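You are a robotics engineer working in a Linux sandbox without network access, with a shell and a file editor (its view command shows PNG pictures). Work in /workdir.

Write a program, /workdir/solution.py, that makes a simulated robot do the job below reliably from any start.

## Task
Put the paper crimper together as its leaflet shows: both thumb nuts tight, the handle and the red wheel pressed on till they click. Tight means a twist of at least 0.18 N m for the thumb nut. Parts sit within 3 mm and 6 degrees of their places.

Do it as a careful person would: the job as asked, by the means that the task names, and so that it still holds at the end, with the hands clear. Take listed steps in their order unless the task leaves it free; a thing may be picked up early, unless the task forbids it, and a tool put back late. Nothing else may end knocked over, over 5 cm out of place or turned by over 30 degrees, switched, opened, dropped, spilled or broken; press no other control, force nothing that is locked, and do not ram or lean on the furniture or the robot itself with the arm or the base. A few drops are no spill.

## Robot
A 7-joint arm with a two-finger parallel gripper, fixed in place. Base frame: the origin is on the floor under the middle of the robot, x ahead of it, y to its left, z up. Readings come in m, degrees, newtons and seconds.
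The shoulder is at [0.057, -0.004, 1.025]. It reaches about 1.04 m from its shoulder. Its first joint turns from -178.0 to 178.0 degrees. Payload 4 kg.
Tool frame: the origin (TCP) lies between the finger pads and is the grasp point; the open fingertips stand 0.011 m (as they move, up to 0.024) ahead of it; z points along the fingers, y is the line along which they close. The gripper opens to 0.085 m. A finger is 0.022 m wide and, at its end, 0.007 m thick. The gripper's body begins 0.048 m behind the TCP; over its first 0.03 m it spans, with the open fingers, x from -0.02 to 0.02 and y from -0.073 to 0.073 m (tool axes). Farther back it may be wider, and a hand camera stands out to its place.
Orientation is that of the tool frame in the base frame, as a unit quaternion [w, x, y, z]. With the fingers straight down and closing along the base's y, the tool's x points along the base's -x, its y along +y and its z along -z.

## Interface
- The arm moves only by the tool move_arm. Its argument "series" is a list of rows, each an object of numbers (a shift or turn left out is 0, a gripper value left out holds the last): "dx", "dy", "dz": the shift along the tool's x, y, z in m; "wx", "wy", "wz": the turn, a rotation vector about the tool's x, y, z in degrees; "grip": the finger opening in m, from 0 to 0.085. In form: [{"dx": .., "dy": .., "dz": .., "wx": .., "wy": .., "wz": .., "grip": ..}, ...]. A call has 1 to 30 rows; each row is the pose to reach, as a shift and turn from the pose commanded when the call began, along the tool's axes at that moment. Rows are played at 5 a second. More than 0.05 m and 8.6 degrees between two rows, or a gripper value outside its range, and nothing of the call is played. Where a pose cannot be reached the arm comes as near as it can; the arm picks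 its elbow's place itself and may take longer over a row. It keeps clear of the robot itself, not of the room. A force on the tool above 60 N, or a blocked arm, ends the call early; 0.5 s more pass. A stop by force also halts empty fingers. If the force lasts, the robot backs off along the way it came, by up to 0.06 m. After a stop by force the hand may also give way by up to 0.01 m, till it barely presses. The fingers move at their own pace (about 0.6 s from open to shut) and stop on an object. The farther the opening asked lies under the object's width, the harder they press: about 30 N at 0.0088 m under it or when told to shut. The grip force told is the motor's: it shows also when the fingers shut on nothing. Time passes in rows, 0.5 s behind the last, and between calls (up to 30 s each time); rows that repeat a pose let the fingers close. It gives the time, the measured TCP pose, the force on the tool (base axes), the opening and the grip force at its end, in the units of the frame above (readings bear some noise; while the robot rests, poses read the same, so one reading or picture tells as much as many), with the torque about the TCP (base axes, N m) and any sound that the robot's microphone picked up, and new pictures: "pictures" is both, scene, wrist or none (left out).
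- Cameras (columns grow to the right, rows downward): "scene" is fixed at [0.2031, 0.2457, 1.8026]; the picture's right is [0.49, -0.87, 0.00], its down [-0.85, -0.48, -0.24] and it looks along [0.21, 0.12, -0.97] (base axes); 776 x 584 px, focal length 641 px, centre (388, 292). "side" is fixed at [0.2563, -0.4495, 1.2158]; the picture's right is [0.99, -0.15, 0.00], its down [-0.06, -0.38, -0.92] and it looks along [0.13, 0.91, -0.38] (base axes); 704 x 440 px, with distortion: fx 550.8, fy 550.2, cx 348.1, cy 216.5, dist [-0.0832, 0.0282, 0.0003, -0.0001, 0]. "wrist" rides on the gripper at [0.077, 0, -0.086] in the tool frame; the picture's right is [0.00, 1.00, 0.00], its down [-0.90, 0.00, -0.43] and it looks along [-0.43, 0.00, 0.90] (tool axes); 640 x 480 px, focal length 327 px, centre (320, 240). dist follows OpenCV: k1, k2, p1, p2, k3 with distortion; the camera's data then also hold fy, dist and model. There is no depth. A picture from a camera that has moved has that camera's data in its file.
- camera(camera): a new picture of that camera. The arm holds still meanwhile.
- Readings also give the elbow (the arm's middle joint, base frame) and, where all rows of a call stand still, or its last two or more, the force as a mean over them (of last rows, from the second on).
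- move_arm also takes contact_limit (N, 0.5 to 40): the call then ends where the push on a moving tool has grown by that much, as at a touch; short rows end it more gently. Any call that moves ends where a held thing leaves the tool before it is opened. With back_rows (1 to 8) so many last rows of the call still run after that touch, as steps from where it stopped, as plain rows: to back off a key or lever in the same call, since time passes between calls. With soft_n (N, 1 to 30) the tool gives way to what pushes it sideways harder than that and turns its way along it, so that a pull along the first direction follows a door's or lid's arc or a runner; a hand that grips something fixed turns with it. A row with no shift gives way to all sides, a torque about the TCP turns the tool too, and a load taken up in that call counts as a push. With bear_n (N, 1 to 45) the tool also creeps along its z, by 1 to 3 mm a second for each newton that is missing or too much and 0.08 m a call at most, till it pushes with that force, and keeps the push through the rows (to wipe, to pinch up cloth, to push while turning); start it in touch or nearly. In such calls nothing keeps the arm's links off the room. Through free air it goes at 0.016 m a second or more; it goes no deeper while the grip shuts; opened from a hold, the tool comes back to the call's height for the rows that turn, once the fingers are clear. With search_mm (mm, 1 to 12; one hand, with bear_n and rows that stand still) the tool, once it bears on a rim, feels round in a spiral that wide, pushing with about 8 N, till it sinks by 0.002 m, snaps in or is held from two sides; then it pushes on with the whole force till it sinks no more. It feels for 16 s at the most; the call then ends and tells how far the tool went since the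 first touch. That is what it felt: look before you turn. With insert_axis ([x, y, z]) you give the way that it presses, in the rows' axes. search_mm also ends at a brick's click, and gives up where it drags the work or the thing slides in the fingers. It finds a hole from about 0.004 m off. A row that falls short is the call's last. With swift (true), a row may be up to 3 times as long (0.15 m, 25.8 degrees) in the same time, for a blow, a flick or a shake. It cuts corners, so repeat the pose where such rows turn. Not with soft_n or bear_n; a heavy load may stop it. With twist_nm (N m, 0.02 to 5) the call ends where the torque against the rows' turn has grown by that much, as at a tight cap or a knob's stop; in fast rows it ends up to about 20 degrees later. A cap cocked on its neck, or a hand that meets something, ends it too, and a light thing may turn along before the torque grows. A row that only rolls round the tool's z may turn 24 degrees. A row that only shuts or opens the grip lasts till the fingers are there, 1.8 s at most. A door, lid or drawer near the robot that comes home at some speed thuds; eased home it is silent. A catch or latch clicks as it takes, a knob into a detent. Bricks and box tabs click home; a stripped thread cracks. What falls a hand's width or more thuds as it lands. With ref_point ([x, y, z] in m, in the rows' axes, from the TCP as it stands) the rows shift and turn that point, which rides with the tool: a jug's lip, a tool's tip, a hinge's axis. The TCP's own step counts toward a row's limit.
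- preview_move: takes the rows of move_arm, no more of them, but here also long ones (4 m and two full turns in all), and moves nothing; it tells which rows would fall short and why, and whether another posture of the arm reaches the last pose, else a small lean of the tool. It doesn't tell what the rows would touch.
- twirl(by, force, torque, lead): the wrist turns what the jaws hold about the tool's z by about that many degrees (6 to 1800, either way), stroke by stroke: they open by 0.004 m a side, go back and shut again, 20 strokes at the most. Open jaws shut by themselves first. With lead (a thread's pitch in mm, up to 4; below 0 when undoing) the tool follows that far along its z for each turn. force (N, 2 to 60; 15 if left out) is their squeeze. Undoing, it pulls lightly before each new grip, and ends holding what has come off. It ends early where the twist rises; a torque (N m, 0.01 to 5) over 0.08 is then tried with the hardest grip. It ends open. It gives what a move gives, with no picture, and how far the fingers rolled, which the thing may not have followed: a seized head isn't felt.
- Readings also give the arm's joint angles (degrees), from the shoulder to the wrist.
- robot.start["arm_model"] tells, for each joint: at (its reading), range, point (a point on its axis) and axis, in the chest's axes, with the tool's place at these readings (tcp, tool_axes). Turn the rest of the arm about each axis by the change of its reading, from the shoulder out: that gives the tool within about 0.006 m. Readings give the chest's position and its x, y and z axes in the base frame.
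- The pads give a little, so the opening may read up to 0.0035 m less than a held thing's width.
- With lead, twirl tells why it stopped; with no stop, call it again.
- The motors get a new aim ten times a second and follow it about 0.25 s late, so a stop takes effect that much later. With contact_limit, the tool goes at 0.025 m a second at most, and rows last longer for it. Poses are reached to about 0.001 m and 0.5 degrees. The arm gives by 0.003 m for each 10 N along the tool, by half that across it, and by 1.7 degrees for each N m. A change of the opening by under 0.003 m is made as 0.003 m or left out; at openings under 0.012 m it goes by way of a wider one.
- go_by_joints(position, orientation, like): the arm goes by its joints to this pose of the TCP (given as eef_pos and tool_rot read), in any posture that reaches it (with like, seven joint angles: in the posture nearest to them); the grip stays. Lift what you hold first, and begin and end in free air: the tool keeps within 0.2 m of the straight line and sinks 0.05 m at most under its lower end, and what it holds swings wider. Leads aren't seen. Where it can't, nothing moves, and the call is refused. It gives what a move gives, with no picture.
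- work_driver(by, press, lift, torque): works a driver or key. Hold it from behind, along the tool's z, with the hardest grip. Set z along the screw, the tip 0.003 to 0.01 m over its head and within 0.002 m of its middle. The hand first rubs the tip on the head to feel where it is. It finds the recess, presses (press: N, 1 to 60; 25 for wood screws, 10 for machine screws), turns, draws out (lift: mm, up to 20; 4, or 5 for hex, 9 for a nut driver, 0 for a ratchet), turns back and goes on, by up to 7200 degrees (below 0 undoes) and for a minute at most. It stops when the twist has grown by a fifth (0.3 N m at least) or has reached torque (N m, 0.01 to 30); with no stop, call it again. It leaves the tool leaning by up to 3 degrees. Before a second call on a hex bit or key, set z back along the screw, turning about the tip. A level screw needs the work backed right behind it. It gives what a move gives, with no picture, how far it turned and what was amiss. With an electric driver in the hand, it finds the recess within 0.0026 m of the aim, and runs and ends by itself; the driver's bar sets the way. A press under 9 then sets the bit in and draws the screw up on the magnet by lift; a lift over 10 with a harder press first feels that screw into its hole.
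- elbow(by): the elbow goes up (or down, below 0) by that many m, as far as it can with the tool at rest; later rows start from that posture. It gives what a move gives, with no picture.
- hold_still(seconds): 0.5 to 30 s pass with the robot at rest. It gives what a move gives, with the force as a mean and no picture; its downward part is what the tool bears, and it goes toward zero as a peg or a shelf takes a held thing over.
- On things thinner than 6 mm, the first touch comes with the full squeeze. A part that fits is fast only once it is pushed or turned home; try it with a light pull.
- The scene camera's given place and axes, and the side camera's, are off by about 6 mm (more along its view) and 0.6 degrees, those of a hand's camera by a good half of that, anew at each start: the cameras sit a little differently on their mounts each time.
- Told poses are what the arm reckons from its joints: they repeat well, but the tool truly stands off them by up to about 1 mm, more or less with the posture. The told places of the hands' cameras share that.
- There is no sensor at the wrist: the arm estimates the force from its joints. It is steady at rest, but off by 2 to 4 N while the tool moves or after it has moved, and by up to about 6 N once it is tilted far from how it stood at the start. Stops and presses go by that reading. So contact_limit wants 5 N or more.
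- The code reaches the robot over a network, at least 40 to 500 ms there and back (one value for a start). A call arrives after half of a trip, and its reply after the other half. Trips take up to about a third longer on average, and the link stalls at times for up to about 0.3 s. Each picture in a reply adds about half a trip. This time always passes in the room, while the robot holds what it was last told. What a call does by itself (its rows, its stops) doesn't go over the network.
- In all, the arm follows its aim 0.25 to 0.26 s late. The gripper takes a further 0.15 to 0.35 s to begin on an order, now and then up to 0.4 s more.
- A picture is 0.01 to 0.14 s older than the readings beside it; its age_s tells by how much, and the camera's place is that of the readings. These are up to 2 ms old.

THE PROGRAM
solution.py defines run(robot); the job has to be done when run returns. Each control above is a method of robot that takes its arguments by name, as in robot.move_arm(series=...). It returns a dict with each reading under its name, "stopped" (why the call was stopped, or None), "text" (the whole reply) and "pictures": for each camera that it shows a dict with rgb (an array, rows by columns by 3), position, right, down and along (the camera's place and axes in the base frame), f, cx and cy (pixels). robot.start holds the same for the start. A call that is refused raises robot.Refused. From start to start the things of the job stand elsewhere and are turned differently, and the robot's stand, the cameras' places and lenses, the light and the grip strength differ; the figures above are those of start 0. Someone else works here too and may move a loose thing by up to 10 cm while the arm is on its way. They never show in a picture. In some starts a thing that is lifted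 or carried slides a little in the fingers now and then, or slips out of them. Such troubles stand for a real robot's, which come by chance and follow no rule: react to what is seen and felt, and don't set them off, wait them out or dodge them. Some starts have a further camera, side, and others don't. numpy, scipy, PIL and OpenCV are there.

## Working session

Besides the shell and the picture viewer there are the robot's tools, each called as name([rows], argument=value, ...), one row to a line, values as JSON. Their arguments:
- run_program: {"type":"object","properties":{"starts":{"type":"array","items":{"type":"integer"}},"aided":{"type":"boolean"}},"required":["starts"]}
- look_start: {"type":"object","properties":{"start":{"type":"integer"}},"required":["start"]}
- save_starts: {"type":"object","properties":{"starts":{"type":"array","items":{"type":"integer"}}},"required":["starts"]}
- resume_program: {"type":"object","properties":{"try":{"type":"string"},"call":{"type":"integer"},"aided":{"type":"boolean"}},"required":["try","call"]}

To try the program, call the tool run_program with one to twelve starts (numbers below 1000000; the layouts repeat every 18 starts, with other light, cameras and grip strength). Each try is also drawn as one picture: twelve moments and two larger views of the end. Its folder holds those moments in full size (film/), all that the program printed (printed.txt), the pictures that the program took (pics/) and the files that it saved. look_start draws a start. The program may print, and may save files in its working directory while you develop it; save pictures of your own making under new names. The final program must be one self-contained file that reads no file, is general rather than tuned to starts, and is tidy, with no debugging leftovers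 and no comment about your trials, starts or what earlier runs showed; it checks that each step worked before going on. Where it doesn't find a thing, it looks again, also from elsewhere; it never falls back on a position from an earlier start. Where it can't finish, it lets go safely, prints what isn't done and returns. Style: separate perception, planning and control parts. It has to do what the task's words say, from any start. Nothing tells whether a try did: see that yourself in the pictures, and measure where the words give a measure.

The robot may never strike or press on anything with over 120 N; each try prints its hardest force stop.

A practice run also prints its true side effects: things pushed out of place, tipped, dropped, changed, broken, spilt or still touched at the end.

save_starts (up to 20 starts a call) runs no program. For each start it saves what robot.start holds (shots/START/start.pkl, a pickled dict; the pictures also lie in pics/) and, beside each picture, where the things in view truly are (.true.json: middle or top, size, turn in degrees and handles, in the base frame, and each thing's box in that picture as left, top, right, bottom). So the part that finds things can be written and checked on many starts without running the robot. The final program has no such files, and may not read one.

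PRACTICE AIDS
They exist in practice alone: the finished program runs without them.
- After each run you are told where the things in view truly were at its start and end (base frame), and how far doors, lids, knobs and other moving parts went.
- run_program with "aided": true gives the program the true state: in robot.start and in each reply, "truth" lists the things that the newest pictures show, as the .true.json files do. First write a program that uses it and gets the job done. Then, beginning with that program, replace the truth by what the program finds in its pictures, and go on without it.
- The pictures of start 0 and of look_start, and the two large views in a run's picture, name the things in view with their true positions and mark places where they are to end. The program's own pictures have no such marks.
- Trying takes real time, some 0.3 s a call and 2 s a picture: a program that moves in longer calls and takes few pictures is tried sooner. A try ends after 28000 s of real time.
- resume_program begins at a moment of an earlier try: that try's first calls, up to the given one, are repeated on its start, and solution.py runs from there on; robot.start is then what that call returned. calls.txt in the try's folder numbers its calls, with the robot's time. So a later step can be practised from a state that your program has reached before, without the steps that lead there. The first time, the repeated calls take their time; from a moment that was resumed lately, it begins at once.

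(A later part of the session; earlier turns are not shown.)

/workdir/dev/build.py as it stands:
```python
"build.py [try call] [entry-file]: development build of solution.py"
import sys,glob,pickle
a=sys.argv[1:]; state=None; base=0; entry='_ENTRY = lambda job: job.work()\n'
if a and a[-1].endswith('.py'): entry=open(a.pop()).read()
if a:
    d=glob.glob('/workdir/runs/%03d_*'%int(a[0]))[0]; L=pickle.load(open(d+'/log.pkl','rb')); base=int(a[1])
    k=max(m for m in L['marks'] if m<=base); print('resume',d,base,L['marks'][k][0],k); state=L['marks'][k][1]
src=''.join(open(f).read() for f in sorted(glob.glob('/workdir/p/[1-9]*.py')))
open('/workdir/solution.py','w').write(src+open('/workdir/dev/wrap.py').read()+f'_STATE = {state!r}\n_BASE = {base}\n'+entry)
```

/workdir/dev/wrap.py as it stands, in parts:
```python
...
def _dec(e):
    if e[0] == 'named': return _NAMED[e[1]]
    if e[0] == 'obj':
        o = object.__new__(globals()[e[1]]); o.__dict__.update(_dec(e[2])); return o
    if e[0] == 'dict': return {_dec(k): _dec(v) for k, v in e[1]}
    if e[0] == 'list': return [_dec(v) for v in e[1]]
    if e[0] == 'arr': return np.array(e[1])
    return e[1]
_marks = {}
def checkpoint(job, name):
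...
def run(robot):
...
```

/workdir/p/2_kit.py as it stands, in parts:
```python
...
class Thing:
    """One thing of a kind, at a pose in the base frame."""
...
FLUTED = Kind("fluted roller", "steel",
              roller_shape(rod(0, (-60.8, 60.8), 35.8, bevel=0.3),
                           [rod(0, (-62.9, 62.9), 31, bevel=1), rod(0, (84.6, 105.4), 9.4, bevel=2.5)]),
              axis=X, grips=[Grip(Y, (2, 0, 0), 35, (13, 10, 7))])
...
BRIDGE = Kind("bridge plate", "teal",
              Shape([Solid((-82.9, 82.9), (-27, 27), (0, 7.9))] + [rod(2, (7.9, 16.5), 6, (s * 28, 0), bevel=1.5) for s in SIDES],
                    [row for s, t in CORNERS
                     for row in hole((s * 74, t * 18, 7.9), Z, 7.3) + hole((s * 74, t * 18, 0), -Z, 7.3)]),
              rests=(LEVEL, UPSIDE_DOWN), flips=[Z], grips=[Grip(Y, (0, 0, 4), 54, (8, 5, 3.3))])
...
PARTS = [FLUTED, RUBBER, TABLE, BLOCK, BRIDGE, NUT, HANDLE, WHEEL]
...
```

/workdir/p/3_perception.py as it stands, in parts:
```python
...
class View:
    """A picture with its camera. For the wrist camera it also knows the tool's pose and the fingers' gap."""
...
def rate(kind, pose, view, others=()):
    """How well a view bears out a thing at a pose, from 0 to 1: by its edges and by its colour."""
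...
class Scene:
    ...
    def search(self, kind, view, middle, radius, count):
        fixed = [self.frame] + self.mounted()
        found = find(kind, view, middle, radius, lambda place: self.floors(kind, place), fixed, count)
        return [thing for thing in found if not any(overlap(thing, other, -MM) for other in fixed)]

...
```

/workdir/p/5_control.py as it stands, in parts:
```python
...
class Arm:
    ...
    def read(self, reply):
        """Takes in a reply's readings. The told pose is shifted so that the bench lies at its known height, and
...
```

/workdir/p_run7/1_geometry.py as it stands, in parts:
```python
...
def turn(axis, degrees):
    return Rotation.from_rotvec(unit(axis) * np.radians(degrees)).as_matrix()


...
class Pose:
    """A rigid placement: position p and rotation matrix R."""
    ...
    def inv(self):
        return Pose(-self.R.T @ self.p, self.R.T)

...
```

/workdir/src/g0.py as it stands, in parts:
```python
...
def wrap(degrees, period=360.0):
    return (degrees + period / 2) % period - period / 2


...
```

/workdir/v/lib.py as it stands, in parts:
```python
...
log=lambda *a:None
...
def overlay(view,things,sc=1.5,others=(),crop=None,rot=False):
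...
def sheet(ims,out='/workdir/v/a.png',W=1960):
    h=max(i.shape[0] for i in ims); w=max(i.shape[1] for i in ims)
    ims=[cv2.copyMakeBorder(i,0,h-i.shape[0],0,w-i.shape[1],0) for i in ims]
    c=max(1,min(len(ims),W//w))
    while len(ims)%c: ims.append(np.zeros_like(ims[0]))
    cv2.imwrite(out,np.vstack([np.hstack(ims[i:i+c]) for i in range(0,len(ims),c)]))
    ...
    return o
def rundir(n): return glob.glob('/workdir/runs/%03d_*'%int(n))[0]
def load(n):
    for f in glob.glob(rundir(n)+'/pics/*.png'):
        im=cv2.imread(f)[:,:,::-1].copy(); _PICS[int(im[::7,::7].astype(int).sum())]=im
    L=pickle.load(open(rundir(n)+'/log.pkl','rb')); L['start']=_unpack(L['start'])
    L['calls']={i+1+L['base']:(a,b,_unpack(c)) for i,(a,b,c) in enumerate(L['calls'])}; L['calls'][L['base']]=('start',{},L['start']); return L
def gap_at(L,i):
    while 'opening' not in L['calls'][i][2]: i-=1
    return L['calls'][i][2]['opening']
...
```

View /workdir/runs/008_start3/film.png

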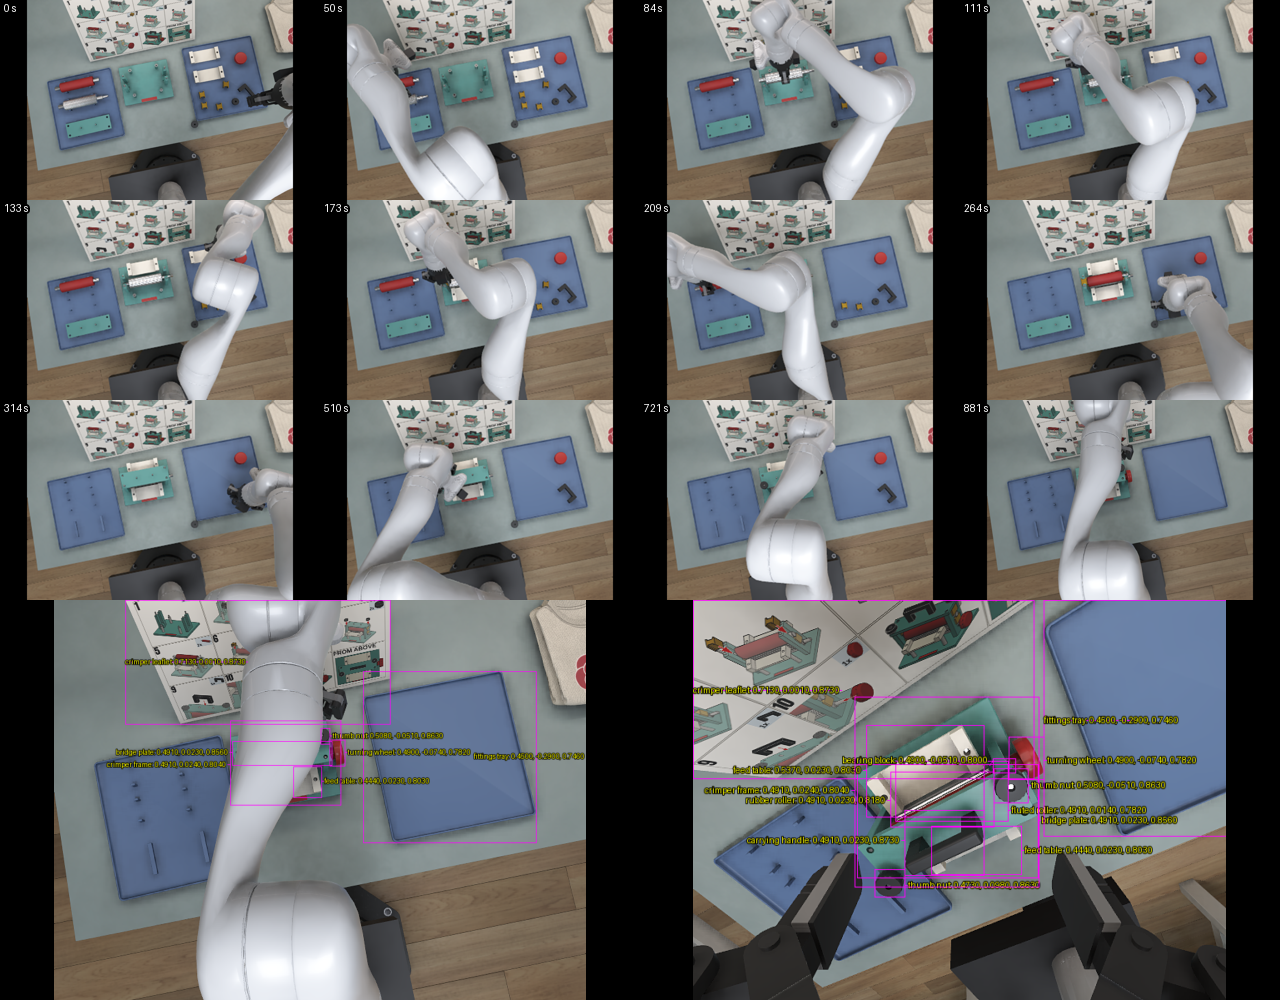

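```bash
cd /workdir && F='\] (frame|roller tray|fittings tray|turning wheel|thumb nut|carrying handle|bearing block|rubber roller|fluted roller|bridge plate|feed table) \['; echo "#### 2"; awk '/lower right bearing block held/{p=1} /bridge plate: /{n++} p&&n<1' runs/008_start2/printed.txt | grep -vE "$F| travel " | cut -c1-150 | grep -E 'load|enter|STOP|seated|SETB|:|!|held' | head -70; echo "#### 3"; grep -vE "$F" runs/008_start3/printed.txt | grep -E 'hover|enter |entered|STOP|seated|SETB|!|twirl|tight|press|grasp|down' | cut -c1-130 | head -100
```

```text
#### 2
[53] ===== lower right bearing block held 195.0 [24.4, 36.6, -7.1, 102.2, 6.4, 41.5, -0.4]
[54] load bearing block [-0.94 -0.59  1.37] slide [-0.74  0.07  1.28] [-0.18  0.26  0.13] 0.8755 0.8625
[55] load bearing block [-1.28 -0.62  1.87] slide [-0.35 -0.03  0.5 ] [ 0.14 -0.08  0.07] 0.863 0.8625
[56] enter -1.2405 [-0.2  0.5  0.6]
[56] load bearing block [ 2.55 -1.11 -4.62] slide [ 3.68 -0.52 -5.9 ] [  0.11 -13.3    0.39] 0.6965 0.8625
[56] entered 9.5967 [5.2  6.04 5.89]
[57] load bearing block [ 1.8  -0.8  -2.88] slide [-0.87  0.32  1.68] [ 0.82  7.79 -0.66] 0.7511 0.8625
[58] load bearing block [ 0.09 -0.78 -0.13] slide [-1.79  0.02  2.72] [0.1  5.78 0.12] 0.8975 0.8625
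[59] load bearing block [-1.07 -0.59  1.54] slide [-1.15  0.18  1.67] [-0.54 -0.3   0.34] 0.9156 0.8625
[60] load bearing block [-1.36 -0.59  2.02] slide [-0.29  0.    0.48] [-0.04  0.1   0.11] 0.8942 0.8625
[61] enter -1.3692 [-0.5  1.2  0.2]
[61] load bearing block [ 1.66 -0.77 -1.77] slide [ 2.88 -0.17 -3.25] [  0.71 -10.73  -0.21] 0.7539 0.8625
[61] entered 6.1181 [4.75 4.63 2.66]
[62] load bearing block [-0.41 -0.73  0.51] slide [-2.23  0.04  2.22] [-0.05 10.53  0.13] 0.9205 0.8625
[63] load bearing block [-0.45 -0.73  0.62] slide [-0.04  0.    0.11] [0.15 0.29 0.08] 0.9098 0.8625
[64] enter -1.8626 [-0.2  0.6  0.4]
[64] load bearing block [ 1.92 -0.98 -5.92] slide [ 2.85 -0.25 -6.02] [  0.25 -43.08   0.34] 0.718 0.8625
[64] entered 16.6256 [10.08 10.74 11.1 ]
lower right bearing block: it doesn't go in
[65] SETBACK [497.05 407.24 882.53]
[78] ===== lower right bearing block held 318.8 [25.9, 36.4, -4.7, 102.6, 3.7, 40.9, 3.2]
[79] load bearing block [-0.3  -0.31  1.05] slide [-0.09  0.19  0.29] [-0.82  0.65  0.01] 0.939 0.8689
[80] load bearing block [ 0.67 -0.67 -0.  ] slide [ 0.89 -0.17 -0.76] [-0.1   1.65 -0.04] 0.8742 0.8689
[81] load bearing block [-0.8  -0.28  1.67] slide [-1.47  0.39  1.68] [-0.52  0.77 -0.1 ] 0.9013 0.8689
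[82] load bearing block [-2.06 -0.26  3.64] slide [-1.26  0.01  1.97] [ 0.28  0.27 -0.48] 0.8979 0.8689
[84] enter 0.4793 [-1.6 -2.4  4.5]
[84] load bearing block [ 1.13 -0.42  0.18] slide [ 3.13 -0.15 -3.5 ] [ -0.72 -12.19   0.96] 0.7718 0.8689
[84] entered 8.0511 [5.15 5.21 4.5 ]
[85] load bearing block [ 0.63 -0.72 -0.23] slide [-0.48 -0.3  -0.4 ] [-0.23  3.83 -0.21] 0.8067 0.8689
[86] load bearing block [-1.12 -0.49  2.28] slide [-1.73  0.22  2.53] [ 0.66  5.62 -0.12] 0.9228 0.8689
[87] load bearing block [-1.38 -0.46  2.65] slide [-0.26  0.03  0.36] [0.15 0.39 0.04] 0.87 0.8689
[88] enter -1.2521 [-1.8 -1.5  1.9]
[88] load bearing block [ 0.51 -0.47  0.51] slide [ 1.62  0.01 -1.78] [ 1.08 -1.76 -0.12] 0.6052 0.8689
[88] entered 1.9512 [1.88 0.88 0.59]
[89] seated 0.4321 0.7441 [-0.39  0.53 -0.11] 0
[94] ===== rubber roller held 359.5 [68.4, 64.1, -19.4, 47.0, 29.0, 59.9, 47.7]
[95] load rubber roller [-1.26 -0.64  0.55] slide [-0.05  0.02 -0.03] [-0.    0.01  0.  ] 0.7289 0.6723
[96] load rubber roller [-1.29 -0.66  1.  ] slide [-0.07  0.    0.43] [ 0.   -0.21  0.01] 0.7079 0.6723
[97] enter 1.684 [-0.7 -0.8  6.1]
[97] load rubber roller [-1.5  -0.78 -0.97] slide [-0.28 -0.12 -1.55] [-0.    0.81 -0.  ] 0.6976 0.6723
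[97] entered 4.6047 [-0.04 -0.02  3.26]
[98] load rubber roller [-2.15 -0.63  0.78] slide [-0.66  0.14  1.75] [ 0.   -0.59 -0.05] 0.6658 0.6723
[99] load rubber roller [-2.17 -0.63  0.84] slide [-0.02  0.    0.06] [-0.   -0.04 -0.03] 0.667 0.6723
[100] STOP move_arm stopped in row 15: the force on the tool changed by as much as was asked; the commanded pose now lies on the r
[100] enter 6.7572 [ 1.2  1.2 -1.2]
[101] STOP move_arm stopped in row 3: it sank and bears again, or is held from two sides; the commanded pose is now the measured o
[101] grope clock: 384.0
eef_pos: [0.4436, 0.4611, 0.8295]
tool_rot: [0.005, 0.381, 0.925, 0.007]
contact_force: [1.2, 1.7, -1.2]
mean force: [-0.84, -0.02, 5.02]
ft_torque: [-0.2, -0.1, 0.21]
opening: 0.0355
grasp_force: 28.0
joint angles: [38.3, 52.7, -24.9, 69.3, 22.8, 61.7, 70.2]
elbow: [0.3248, 0.202, 1.2819]
joints allow a turn about the tool's z of: [290.0, -120.0]
the tool went since the first touch: [-0.0006, -0.0006, 0.0]
chest position: [-0.0, -0.0, 1.0249]
chest axes: [[1.0, -0.0001, 0.0], [0.0001, 1.0, -0.0001], [0.0, 0.0001, 1.0]]
stopped in row 3: it sank and bears again, or is held from two sides; the commanded pose is now the measured one [0.  0.5 0. ]
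[103] load rubber roller [-2.2  -0.72  0.44] slide [-0.04 -0.08 -0.34] [-0.   -0.05 -0.03] 0.6482 0.6723
[103] entered 1.174 [-0.48 -0.79  0.49]
[104] seated 0.7698 1.5395 [-0.26 -0.31  0.66] 0
[110] ===== upper left bearing block held 412.3 [1.2, 45.0, -14.0, 85.5, 12.6, 51.1, 62.4]
[111] load bearing block [-1.81 -0.62  2.06] slide [-0.96 -0.11  1.62] [-0.94  1.27  1.12] 0.9404 0.8192
[112] load bearing block [-1.89 -0.64  2.27] slide [-0.08 -0.02  0.21] [0.37 0.12 0.64] 0.957 0.8192
[113] enter -0.792 [-1.6 -0.3  0.8]
[113] load bearing block [-0.66 -0.83  0.68] slide [ 1.14 -0.23 -1.38] [-0.43  0.62 -1.06] 0.825 0.8192
[113] entered 1.4252 [0.02 0.95 0.59]
#### 3
[6] grasp 1.6556 True lean 0.0489 15.0 0.035
[7] hover fluted roller [460.27 253.72 761.62] 0.7093 0.0015 0.1048
[9] down [-0.15  0.35 -0.18] [ 0.26 -0.51 -0.33] 0.6444
[15] enter -0.4394 [-1.2 -2.4  3. ]
[15] entered 2.046 [-0.05 -1.27 -0.43]
[16] seated 0.8573 0.6278 [ 0.29  0.15 -0.4 ] 0
[16] grasp 0.5353 True lean 0.0946 0.1781 0.014
[17] hover feed table [ 471.31 -232.77  753.05] 0.9987 0.0009 0.1334
[19] down [-0.43 -0.2   0.01] [0.41 0.14 0.23] 0.9951
[24] enter -0.5131 [-0.3 -1.3  2.7]
[24] entered 0.7049 [ 0.01  0.41 -0.51]
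[25] seated 0.9692 0.6356 [-0.03  0.23 -0.32] 0
[25] grasp 1.6322 True lean 0.0957 0.03 0.014
[26] hover feed table [ 549.64 -232.27  753.41] 0.8675 0.0011 0.0614
[28] down [-0.7  -0.17  0.16] [-0.34  0.04 -0.01] 0.9805
[33] enter -0.0836 [ 0.  -1.1  4.4]
[33] entered 1.3432 [ 0.33  1.3  -0.08]
[34] seated 0.9847 1.129 [-0.12  0.64 -0.35] 0
[34] grasp 1.5467 True lean 14.9864 14.9334 0.0196
[35] hover bearing block [ 397.1  -190.46  750.19] 0.8587 0.0048 1.7082
[37] down [ 0.31  0.17 -0.31] [-1.02  0.09  0.3 ] 0.6802
[43] enter -0.3936 [-5.2  1.2  1.8]
[43] entered 2.6487 [-2.07  0.29 -0.89]
[44] seated 0.8963 2.6725 [ 0.21 -0.22 -1.86] 0
[44] grasp 1.3838 True lean 0.023 0.0672 0.0196
[45] hover bearing block [ 418.68 -288.2   750.15] 0.8683 0.0044 0.0552
[47] down [ 0.03 -0.5   0.26] [-1.11 -0.05  0.19] 0.7892
[54] enter -1.2118 [-2.5  0.5  1.5]
[54] entered 1.3437 [-0.09 -0.4  -1.21]
[55] seated 0.7906 1.0833 [ 0.06 -0.2   0.41] 0
[55] grasp 0.9174 True lean 0.071 0.0328 0.035
[56] hover rubber roller [530.14 266.75 761.76] 0.8204 0.0004 0.0305
[58] down [ 0.61 -0.42 -0.04] [0.09 0.19 0.15] 0.8245
[64] enter 0.5357 [ 0.1 -1.4  1.7]
[64] entered 1.1585 [ 0.16 -0.63  0.54]
[65] seated 0.8309 1.0699 [ 0.49 -0.26  0.52] 0
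[65] grasp 0.9481 True lean 0.013 0.1004 0.0196
[66] hover bearing block [ 340.7  -245.45  750.16] 0.8702 0.0031 1.5937
[68] down [-0.15 -0.14  0.2 ] [-0.78  0.2   0.33] 0.8707
[74] enter -0.9033 [0.6 0.1 0.2]
[74] entered 0.497 [ 0.38  0.13 -0.17]
[75] seated 0.8492 1.0761 [ 0.33  0.23 -0.72] 0
[75] grasp 1.3181 True lean 0.022 0.0427 0.0196
[76] hover bearing block [ 355.94 -191.    750.15] 0.8342 0.0043 0.614
[78] down [ 0.2  -0.25  0.18] [-0.62  0.12  0.33] 0.8354
[85] enter -1.1729 [-3.  -1.4  1.1]
[85] entered 2.7679 [-1.37  0.24 -1.81]
[86] seated 0.8642 0.859 [0.34 0.3  0.23] 0
[86] grasp 0.3081 True lean 0.0355 0.0266 0.054
[87] hover bridge plate [365.47 251.79 760.53] 0.9597 0.0011 0.232
[89] down [ 0.03 -0.11  0.1 ] [-0.26  0.04 -0.5 ] 0.9645
[94] enter 0.7318 [ 0.  -3.2  4. ]
[94] entered 1.2903 [0.35 0.09 0.73]
[95] seated 0.9549 1.4113 [ 0.48 -0.34  0.81] 0
[95] grasp 0.0077 True lean 0.0072 0.0328 0.0263
[96] hover thumb nut [ 349.08 -310.84  752.01] 0.8862 0.0011 0.0162
[98] down [-0.23 -0.18  0.07] [ 0.43 -0.08 -0.1 ] 0.7587
[105] STOP move_arm stopped in row 10: the force on the tool changed by as much as was asked; the commanded pose now lies on the r
[105] enter 5.5879 [-0.2 -0.9  1.3]
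[106] STOP move_arm stopped in row 3: it sank and bears again, or is held from two sides; the commanded pose is now the measured o
grasp_force: 40.2
[108] entered 1.5893 [-0.98 -0.21 -1.1 ]
[109] twirl [471.47  83.83 886.68] 0.0391 940.0 [ 1.1 -0.9  1.3]
[110] twirl [471.67  83.43 884.78] 0.0391 900.0 [0.8 1.5 1.3]
[111] STOP twirl the twist at the wrist rose to the torque asked for
[111] twirl [471.27  83.13 884.58] 0.0391 322.0 [ 0.5  0.3 -0.6]
[111] tight 1.2048
[112] seated 0.7991 0.9382 [-0.9   0.11 -0.18] 0
[112] grasp 3.0886 True lean 0.0183 0.0538 0.0263
[113] hover thumb nut [ 296.14 -141.74  751.74] 0.9219 0.0006 0.0463
[115] down [-0.17 -0.47  0.25] [ 1.22 -1.09 -0.19] 0.7704
[121] enter 0.0609 [ 2.9 -1.7  3.9]
[121] entered 1.8217 [ 0.61 -0.65  0.71]
[122] twirl [507.12 -64.31 889.28] 0.0408 930.0 [ 0.4 -0.3 -0.3]
[123] twirl [506.72 -63.91 888.88] 0.0408 720.0 [0.2 0.1 1.1]
[124] STOP twirl the twist at the wrist rose to the torque asked for
[124] twirl [506.62 -64.21 888.78] 0.0401 540.0 [ 1.6 -0.6 -0.1]
[124] tight 4.2063
[125] seated 0.7248 0.5431 [ 0.26 -0.3  -0.24] 0
[125] SETBACK [506.5  -63.93 928.47]
[130] grasp 2.011 True lean 14.9991 14.9815 0.07
[131] SETBACK [ 515.44 -128.36  848.1 ]
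[135] grasp 9.8218 False lean 30.0273 60.0 0.07
[136] hover carrying handle [ 372.05 -363.92  750.92] 0.9029 0.0013 0.1054
[138] down [-0.22 -0.07  0.26] [ 0.55 -0.12 -0.09] 0.9307
[143] grasp 0.0856 True lean 0.1603 0.0504 0.07
[144] hover carrying handle [ 502.09 -240.98  761.93] 0.9683 0.0008 0.3169
[146] down [ 0.28  0.45 -0.3 ] [0.39 0.51 0.05] 0.9466
[152] enter -1.0695 [-1.4 -0.6  2.2]
[152] entered 1.2114 [ 0.1  -0.02 -1.07]
[153] press 0.004 [-0.1  0.  -0.4] [-1.5 -0.1  6.9] 0.0701
[154] press 0.008 [ 0.   0.3 -0.6] [-3.7 -0.3 15.1] 0.0701
[155]   ! heard: snap
[155] press 0.012 [-0.3  0.3 -1.6] [-5.3 -0.7 21.4] 0.0701
[156] press 0.016 [-0.4  0.3 -1.6] [-7.4 -0.7 29.8] 0.0701
[157] press 0.02 [ 0.4  0.4 -6.2] [-4.9 -0.5 29.2] 0.0701
[158] press 0.024 [ 0.5  0.4 -6.7] [-6.7 -0.2 35.8] 0.0701
[159] press 0.028 [ 0.6  0.2 -6.7] [-9.2 -0.2 44.6] 0.0701
[161] seated 0.9956 0.7021 [ 0.25 -0.23  0.5 ] 0
[161] grasp 5.1427 True lean 59.9417 29.9823 0.047
```

```bash
cd /workdir && sed -i "s#def rundir(n): return glob.glob('/workdir/runs/%03d_\*'%int(n))\[0\]#def rundir(n): return glob.glob('/workdir/runs/%03d_start%s'%(int(str(n).split('_')[0]),(str(n).split('_')+['*'])[1]))[0]#" v/lib.py && sed -i "s#d=glob.glob('/workdir/runs/%03d_\*'%int(a\[0\]))\[0\]#d=glob.glob('/workdir/runs/%03d_start%s'%(int(a[0].split('_')[0]),(a[0].split('_')+['*'])[1]))[0]#" dev/build.py && cat > v/t9.py <<'E'
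exec(open('/workdir/v/lib.py').read())
L=load('8_1')
r=L['calls'][24][2]; print(r.keys()); 
for i in (23,25,26,27,28,29):
    r=L['calls'][i][2]; print(i,L['calls'][i][0],r.get('eef_pos'),r.get('opening'),[t for t in r.get('truth',{}).get('things',[]) if t['name']=='feed table'] if isinstance(r.get('truth'),dict) else [t for t in r.get('truth',[]) if t['name']=='feed table'])
print(L['calls'][25][2]['text'])
print([ (round(x['dx'],3),round(x['dy'],3),round(x['dz'],3)) for x in L['calls'][25][1]['series']])
E
python3 v/t9.py; for s in 1 2 3; do grep -E 'tray|frame \[' runs/008_start$s/printed.txt | head -5 | cut -c1-150; done; grep -E 'handle' runs/008_start3/printed.txt | head -12 | cut -c1-150
```

```text
dict_keys(['stopped', 'text', 'clock', 'eef_pos', 'tool_rot', 'contact_force', 'ft_torque', 'opening', 'grasp_force', 'joint angles', 'elbow', "joints allow a turn about the tool's z of", 'chest position', 'chest axes', 'truth', 'pictures'])
23 move_arm [0.502, 0.3167, 0.7797] 0.014 [{'name': 'feed table', 'centre': [0.588, 0.331, 0.753], 'size': [0.114, 0.046, 0.018], 'yaw': -45.0, 'tilt': 0, 'foot_top_z': [0.744, 0.762]}, {'name': 'feed table', 'centre': [0.533, 0.276, 0.753], 'size': [0.114, 0.046, 0.018], 'yaw': -45.0, 'tilt': 0, 'foot_top_z': [0.744, 0.762]}]
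25 move_arm [0.4412, 0.4214, 0.9232] 0.0012 [{'name': 'feed table', 'centre': [0.588, 0.331, 0.753], 'size': [0.114, 0.046, 0.018], 'yaw': -45.0, 'tilt': 0, 'foot_top_z': [0.744, 0.762]}, {'name': 'feed table', 'centre': [0.49, 0.362, 0.761], 'size': [0.114, 0.046, 0.018], 'yaw': -45.0, 'tilt': 0, 'foot_top_z': [0.752, 0.77]}]
26 move_arm [0.4415, 0.4211, 0.9835] 0.0012 [{'name': 'feed table', 'centre': [0.588, 0.331, 0.753], 'size': [0.114, 0.046, 0.018], 'yaw': -45.0, 'tilt': 0, 'foot_top_z': [0.744, 0.762]}, {'name': 'feed table', 'centre': [0.49, 0.362, 0.761], 'size': [0.114, 0.046, 0.018], 'yaw': -45.0, 'tilt': 0, 'foot_top_z': [0.752, 0.77]}]
27 move_arm [0.6063, 0.2812, 0.9789] 0.0849 [{'name': 'feed table', 'centre': [0.588, 0.331, 0.753], 'size': [0.114, 0.046, 0.018], 'yaw': -45.0, 'tilt': 0, 'foot_top_z': [0.744, 0.762]}, {'name': 'feed table', 'centre': [0.49, 0.362, 0.761], 'size': [0.114, 0.046, 0.018], 'yaw': -45.0, 'tilt': 0, 'foot_top_z': [0.752, 0.77]}]
28 move_arm [0.0754, 0.6222, 0.9791] 0.0849 [{'name': 'feed table', 'centre': [0.588, 0.331, 0.753], 'size': [0.114, 0.046, 0.018], 'yaw': -45.0, 'tilt': 0, 'foot_top_z': [0.744, 0.762]}, {'name': 'feed table', 'centre': [0.49, 0.362, 0.761], 'size': [0.114, 0.046, 0.018], 'yaw': -45.0, 'tilt': 0, 'foot_top_z': [0.752, 0.77]}]
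29 move_arm [0.411, 0.4509, 0.9061] 0.0849 [{'name': 'feed table', 'centre': [0.588, 0.331, 0.753], 'size': [0.114, 0.046, 0.018], 'yaw': -45.0, 'tilt': 0, 'foot_top_z': [0.744, 0.762]}, {'name': 'feed table', 'centre': [0.49, 0.362, 0.761], 'size': [0.114, 0.046, 0.018], 'yaw': -45.0, 'tilt': 0, 'foot_top_z': [0.752, 0.77]}]
clock: 168.3
eef_pos: [0.4412, 0.4214, 0.9232]
tool_rot: [0.0, 0.922, 0.387, 0.0]
contact_force: [-0.8, -0.1, -1.5]
ft_torque: [0.04, -0.05, 0.01]
opening: 0.0012
grasp_force: 0.1
joint angles: [62.0, 42.2, 27.8, 70.8, -19.3, 71.5, 11.3]
elbow: [0.199, 0.249, 1.3351]
joints allow a turn about the tool's z of: [210.0, -210.0]
chest position: [0.0001, -0.0001, 1.0248]
chest axes: [[1.0, 0.0001, 0.0], [-0.0001, 1.0, 0.0], [0.0, 0.0, 1.0]]
stopped in row 6: the held thing left the tool; the commanded pose is now the measured one
[(0.002, -0.008, -0.01), (0.007, -0.024, -0.031), (0.013, -0.049, -0.062), (0.02, -0.073, -0.093), (0.029, -0.107, -0.103), (0.04, -0.146, -0.103), (0.051, -0.185, -0.103), (0.061, -0.223, -0.103), (0.067, -0.242, -0.082), (0.067, -0.242, -0.055), (0.067, -0.242, -0.041), (0.067, -0.242, -0.041)]
[3] frame [374.03 460.54 740.23] -44.5907 mount [ 1.15 -0.02  0.85  0.41  0.09 -5.5 ]
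[8] frame [374.03 460.54 805.5 ] -45 [0. 0. 1.] 1.0
[8] roller tray [147.83 639.85 745.97] 145 [-0. -0.  1.] 0.62
[8] fittings tray [557.95 222.11 747.16] 135 [-0.  0.  1.] 0.58
[29] frame [373.44 460.64 805.72] -45 [-0. -0.  1.] 0.74
[4] frame [444.38 459.46 738.8 ] -44.9103 mount [-2.43 -3.71 -3.53  0.31  2.07  3.32]
[6] frame [444.38 459.46 805.5 ] -45 [0. 0. 1.] 1.0
[6] fittings tray [628.45 219.34 746.93] 135 [ 0. -0.  1.] 0.61
[6] roller tray [232.35 630.25 745.92] 135 [ 0. -0.  1.] 0.58
[72] frame [444.04 459.39 805.86] -45 [-0. -0.  1.] 0.82
[4] frame [489.53   9.68 740.64] -90.3416 mount [ 3.06  1.32  1.77 -2.54 -3.18  4.34]
[6] frame [489.53   9.68 805.5 ] -90 [0. 0. 1.] 1.0
[6] roller tray [433.56 255.98 745.68] 92 [0. 0. 1.] 0.65
[130] frame [490.05  10.38 805.45] -91 [-0.  0.  1.] 0.73
[130] fittings tray [ 449.81 -289.51  747.26] 90 [0. 0. 1.] 0.67
[6] carrying handle [ 372.06 -363.17  751.14] 27 [-0.  1.  0.] 1.0
[125] ===== carrying handle 723.1 [7.6, 26.9, 24.3, 96.3, -13.6, 59.8, -36.8]
carrying handle: it can't be gripped
[130] carrying handle [ 517.   -124.83  757.85] 152 [0. 0. 1.] 0.58
[130] ===== carrying handle 753.8 [9.5, 18.9, 12.2, 112.2, -4.9, 49.7, -9.7]
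carrying handle: it isn't where it was
[135] carrying handle [ 372.1  -362.65  751.05] 28 [-0.  1. -0.] 0.97
[135] ===== carrying handle 780.5 [-6.0, 34.8, 21.8, 86.5, -13.8, 61.6, -28.9]
[136] hover carrying handle [ 372.05 -363.92  750.92] 0.9029 0.0013 0.1054
[140] ===== carrying handle held 795.5 [-45.5, 61.5, 17.7, 58.8, -17.6, 91.7, 0.1]
[144] hover carrying handle [ 502.09 -240.98  761.93] 0.9683 0.0008 0.3169
[149] ===== carrying handle held 818.3 [-30.8, 41.3, -3.2, 92.4, 2.6, 46.3, 72.2]
```

```bash
cd /workdir && cat >> v/lib.py <<'E'
def state_at(L,i):
    G={}; src=open('/workdir/dev/wrap.py').read(); exec(src[:src.index('_marks = {}')].replace('def log','def _log'),globals())
    k=max(m for m in L['marks'] if m<=i) if i>=min(L['marks']) else min(L['marks']); return _dec(L['marks'][k][1])
def view_in(L,i):
    d,a=state_at(L,i); return View(L['calls'][i][2]['pictures']['wrist'],a['mount'],gap_at(L,i),a['shift'])
def truth_in(L,i,name): return [t for t in L['calls'][i][2].get('truth',[]) if t['name']==name]
E
cat > v/t9.py <<'E'
exec(open('/workdir/v/lib.py').read())
ims=[]
L=load('8_1'); sc=state_at(L,9)[0]['scene']
v=view_in(L,10); t=truth_in(L,10,'fluted roller')[0]; print(t)
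f=sc.search(FLUTED,v,np.array(t['centre']),.03,1)[0]; print(f.centre,f.pose.yaw,f.quality)
ims.append(overlay(v,[f],2,crop=(640,760)))
g=Thing(FLUTED,f.pose@Pose(R=turn(Z,180))); g.quality=rate(FLUTED,g.pose,v); print(g.quality); ims.append(overlay(v,[g],2,crop=(640,760)))
L=load('8_2'); sc=state_at(L,9)[0]['scene']
v=view_in(L,156); f=sc.search(BRIDGE,v,np.array([.166,.556,.76]),.03,1)[0]; print(f.centre,f.pose.R[2],f.quality)
g=Thing(BRIDGE,f.pose@Pose((0,0,.0079),turn(X,180))); print(rate(BRIDGE,g.pose,v)); ims.append(overlay(v,[g],3,crop=(640,760)))
sheet(ims)
E
python3 v/t9.py
```

```text
{'name': 'fluted roller', 'centre': [0.162, 0.658, 0.762], 'size': [0.035, 0.035, 0.19], 'yaw': -114.0, 'tilt': 90, 'foot_top_z': [0.744, 0.779]}
[0.15 0.67 0.76] 144.69627260367596 0.6491133127295241
0.7094452063122723
[0.17 0.56 0.76] [-0. -0.  1.] 0.8884024565667166
0.9065835096572956
```

View /workdir/v/a.png

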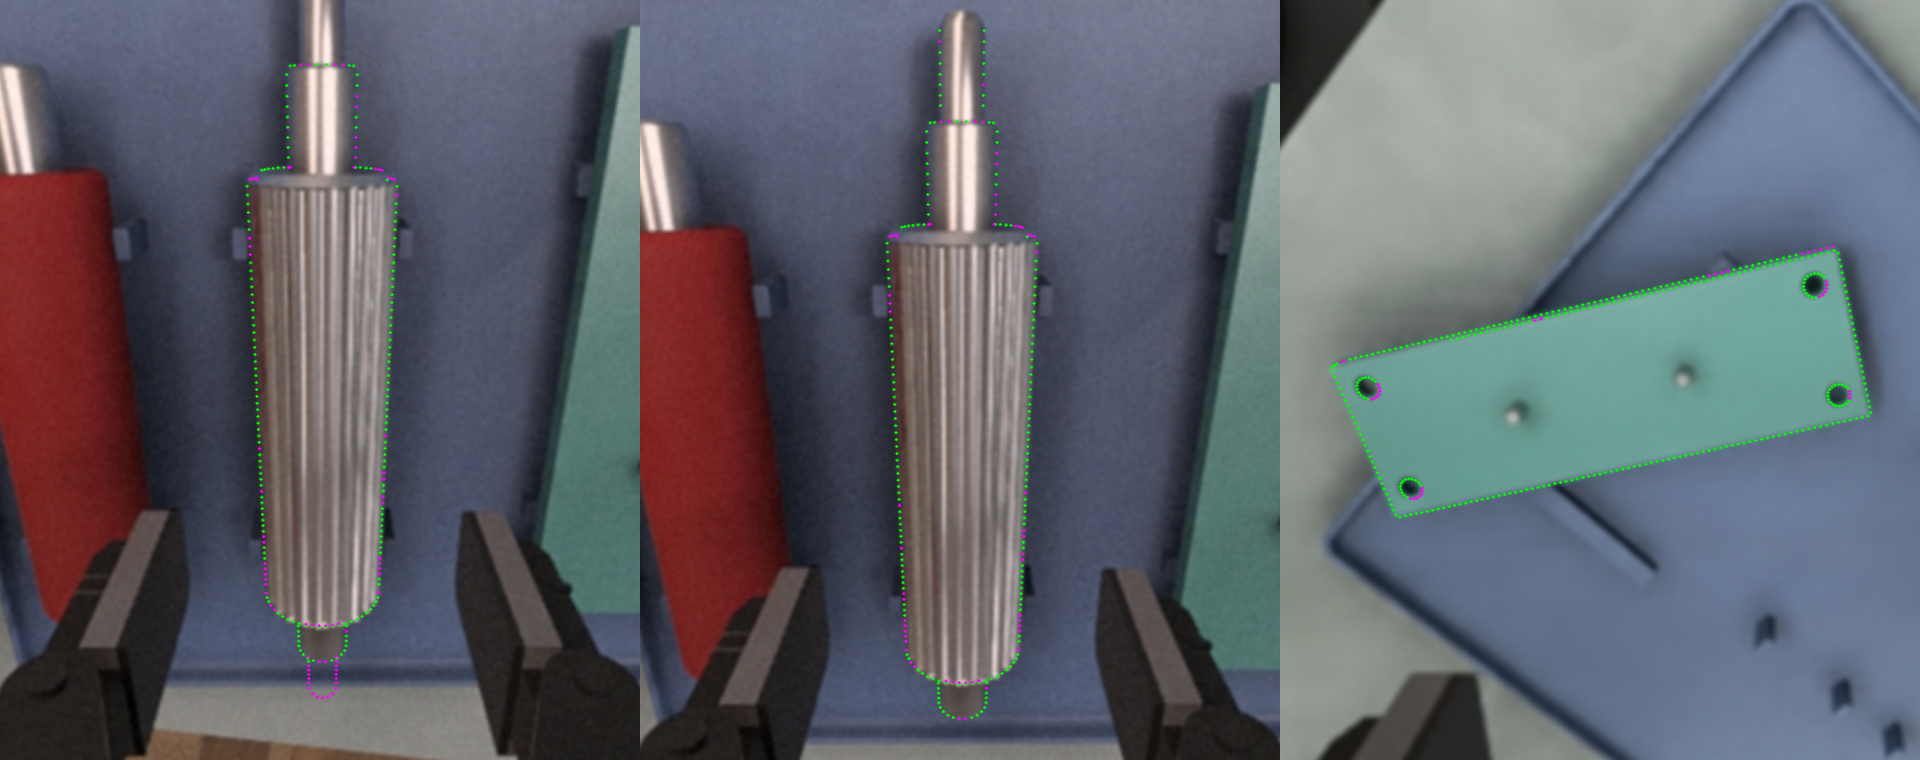

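```bash
cd /workdir && cat > v/slide.py <<'E'
"slide.py run...: true in-hand places of held parts"
exec(open('/workdir/v/lib.py').read())
def tool_of(r):
    w,x,y,z=r['tool_rot']; return Pose(r['eef_pos'],Rotation.from_quat([x,y,z,w]).as_matrix())
for n in sys.argv[1:]:
    L=pickle.load(open(rundir(n)+'/log.pkl','rb')); rows=[]; out=[]
    for i,(nm,kw,r) in enumerate(L['calls'],1+L['base']):
        if isinstance(r,str) or 'opening' not in r: continue
        held=r['grasp_force']>8 and r['opening']>.004
        if held and 'wrist' in (r.get('pictures') or {}):
            T=tool_of(r); c=[(np.linalg.norm(T.inv()@t['centre']-(0,0,.015)),t) for t in r['truth'] if t['name'] in [k.name for k in PARTS] and (not rows or t['name']==rows[0][1])]
            if c: t=min(c,key=lambda c:c[0])[1]; rows.append((i,t['name'],(T.inv()@t['centre'])*1e3,t['tilt']))
        if not held and rows:
            P=np.array([x[2] for x in rows]); d=P-P[0]
            if np.abs(d).max()>float(os.environ.get('MIN',2.2)): print(n,rows[0][1],P[0].round(),' '.join('%d:%s/%d'%(x[0],e.round().astype(int),x[3]) for x,e in zip(rows,d)))
            rows=[]
E
python3 v/slide.py 8_1 8_2 8_3
```

```text
(no output)
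```

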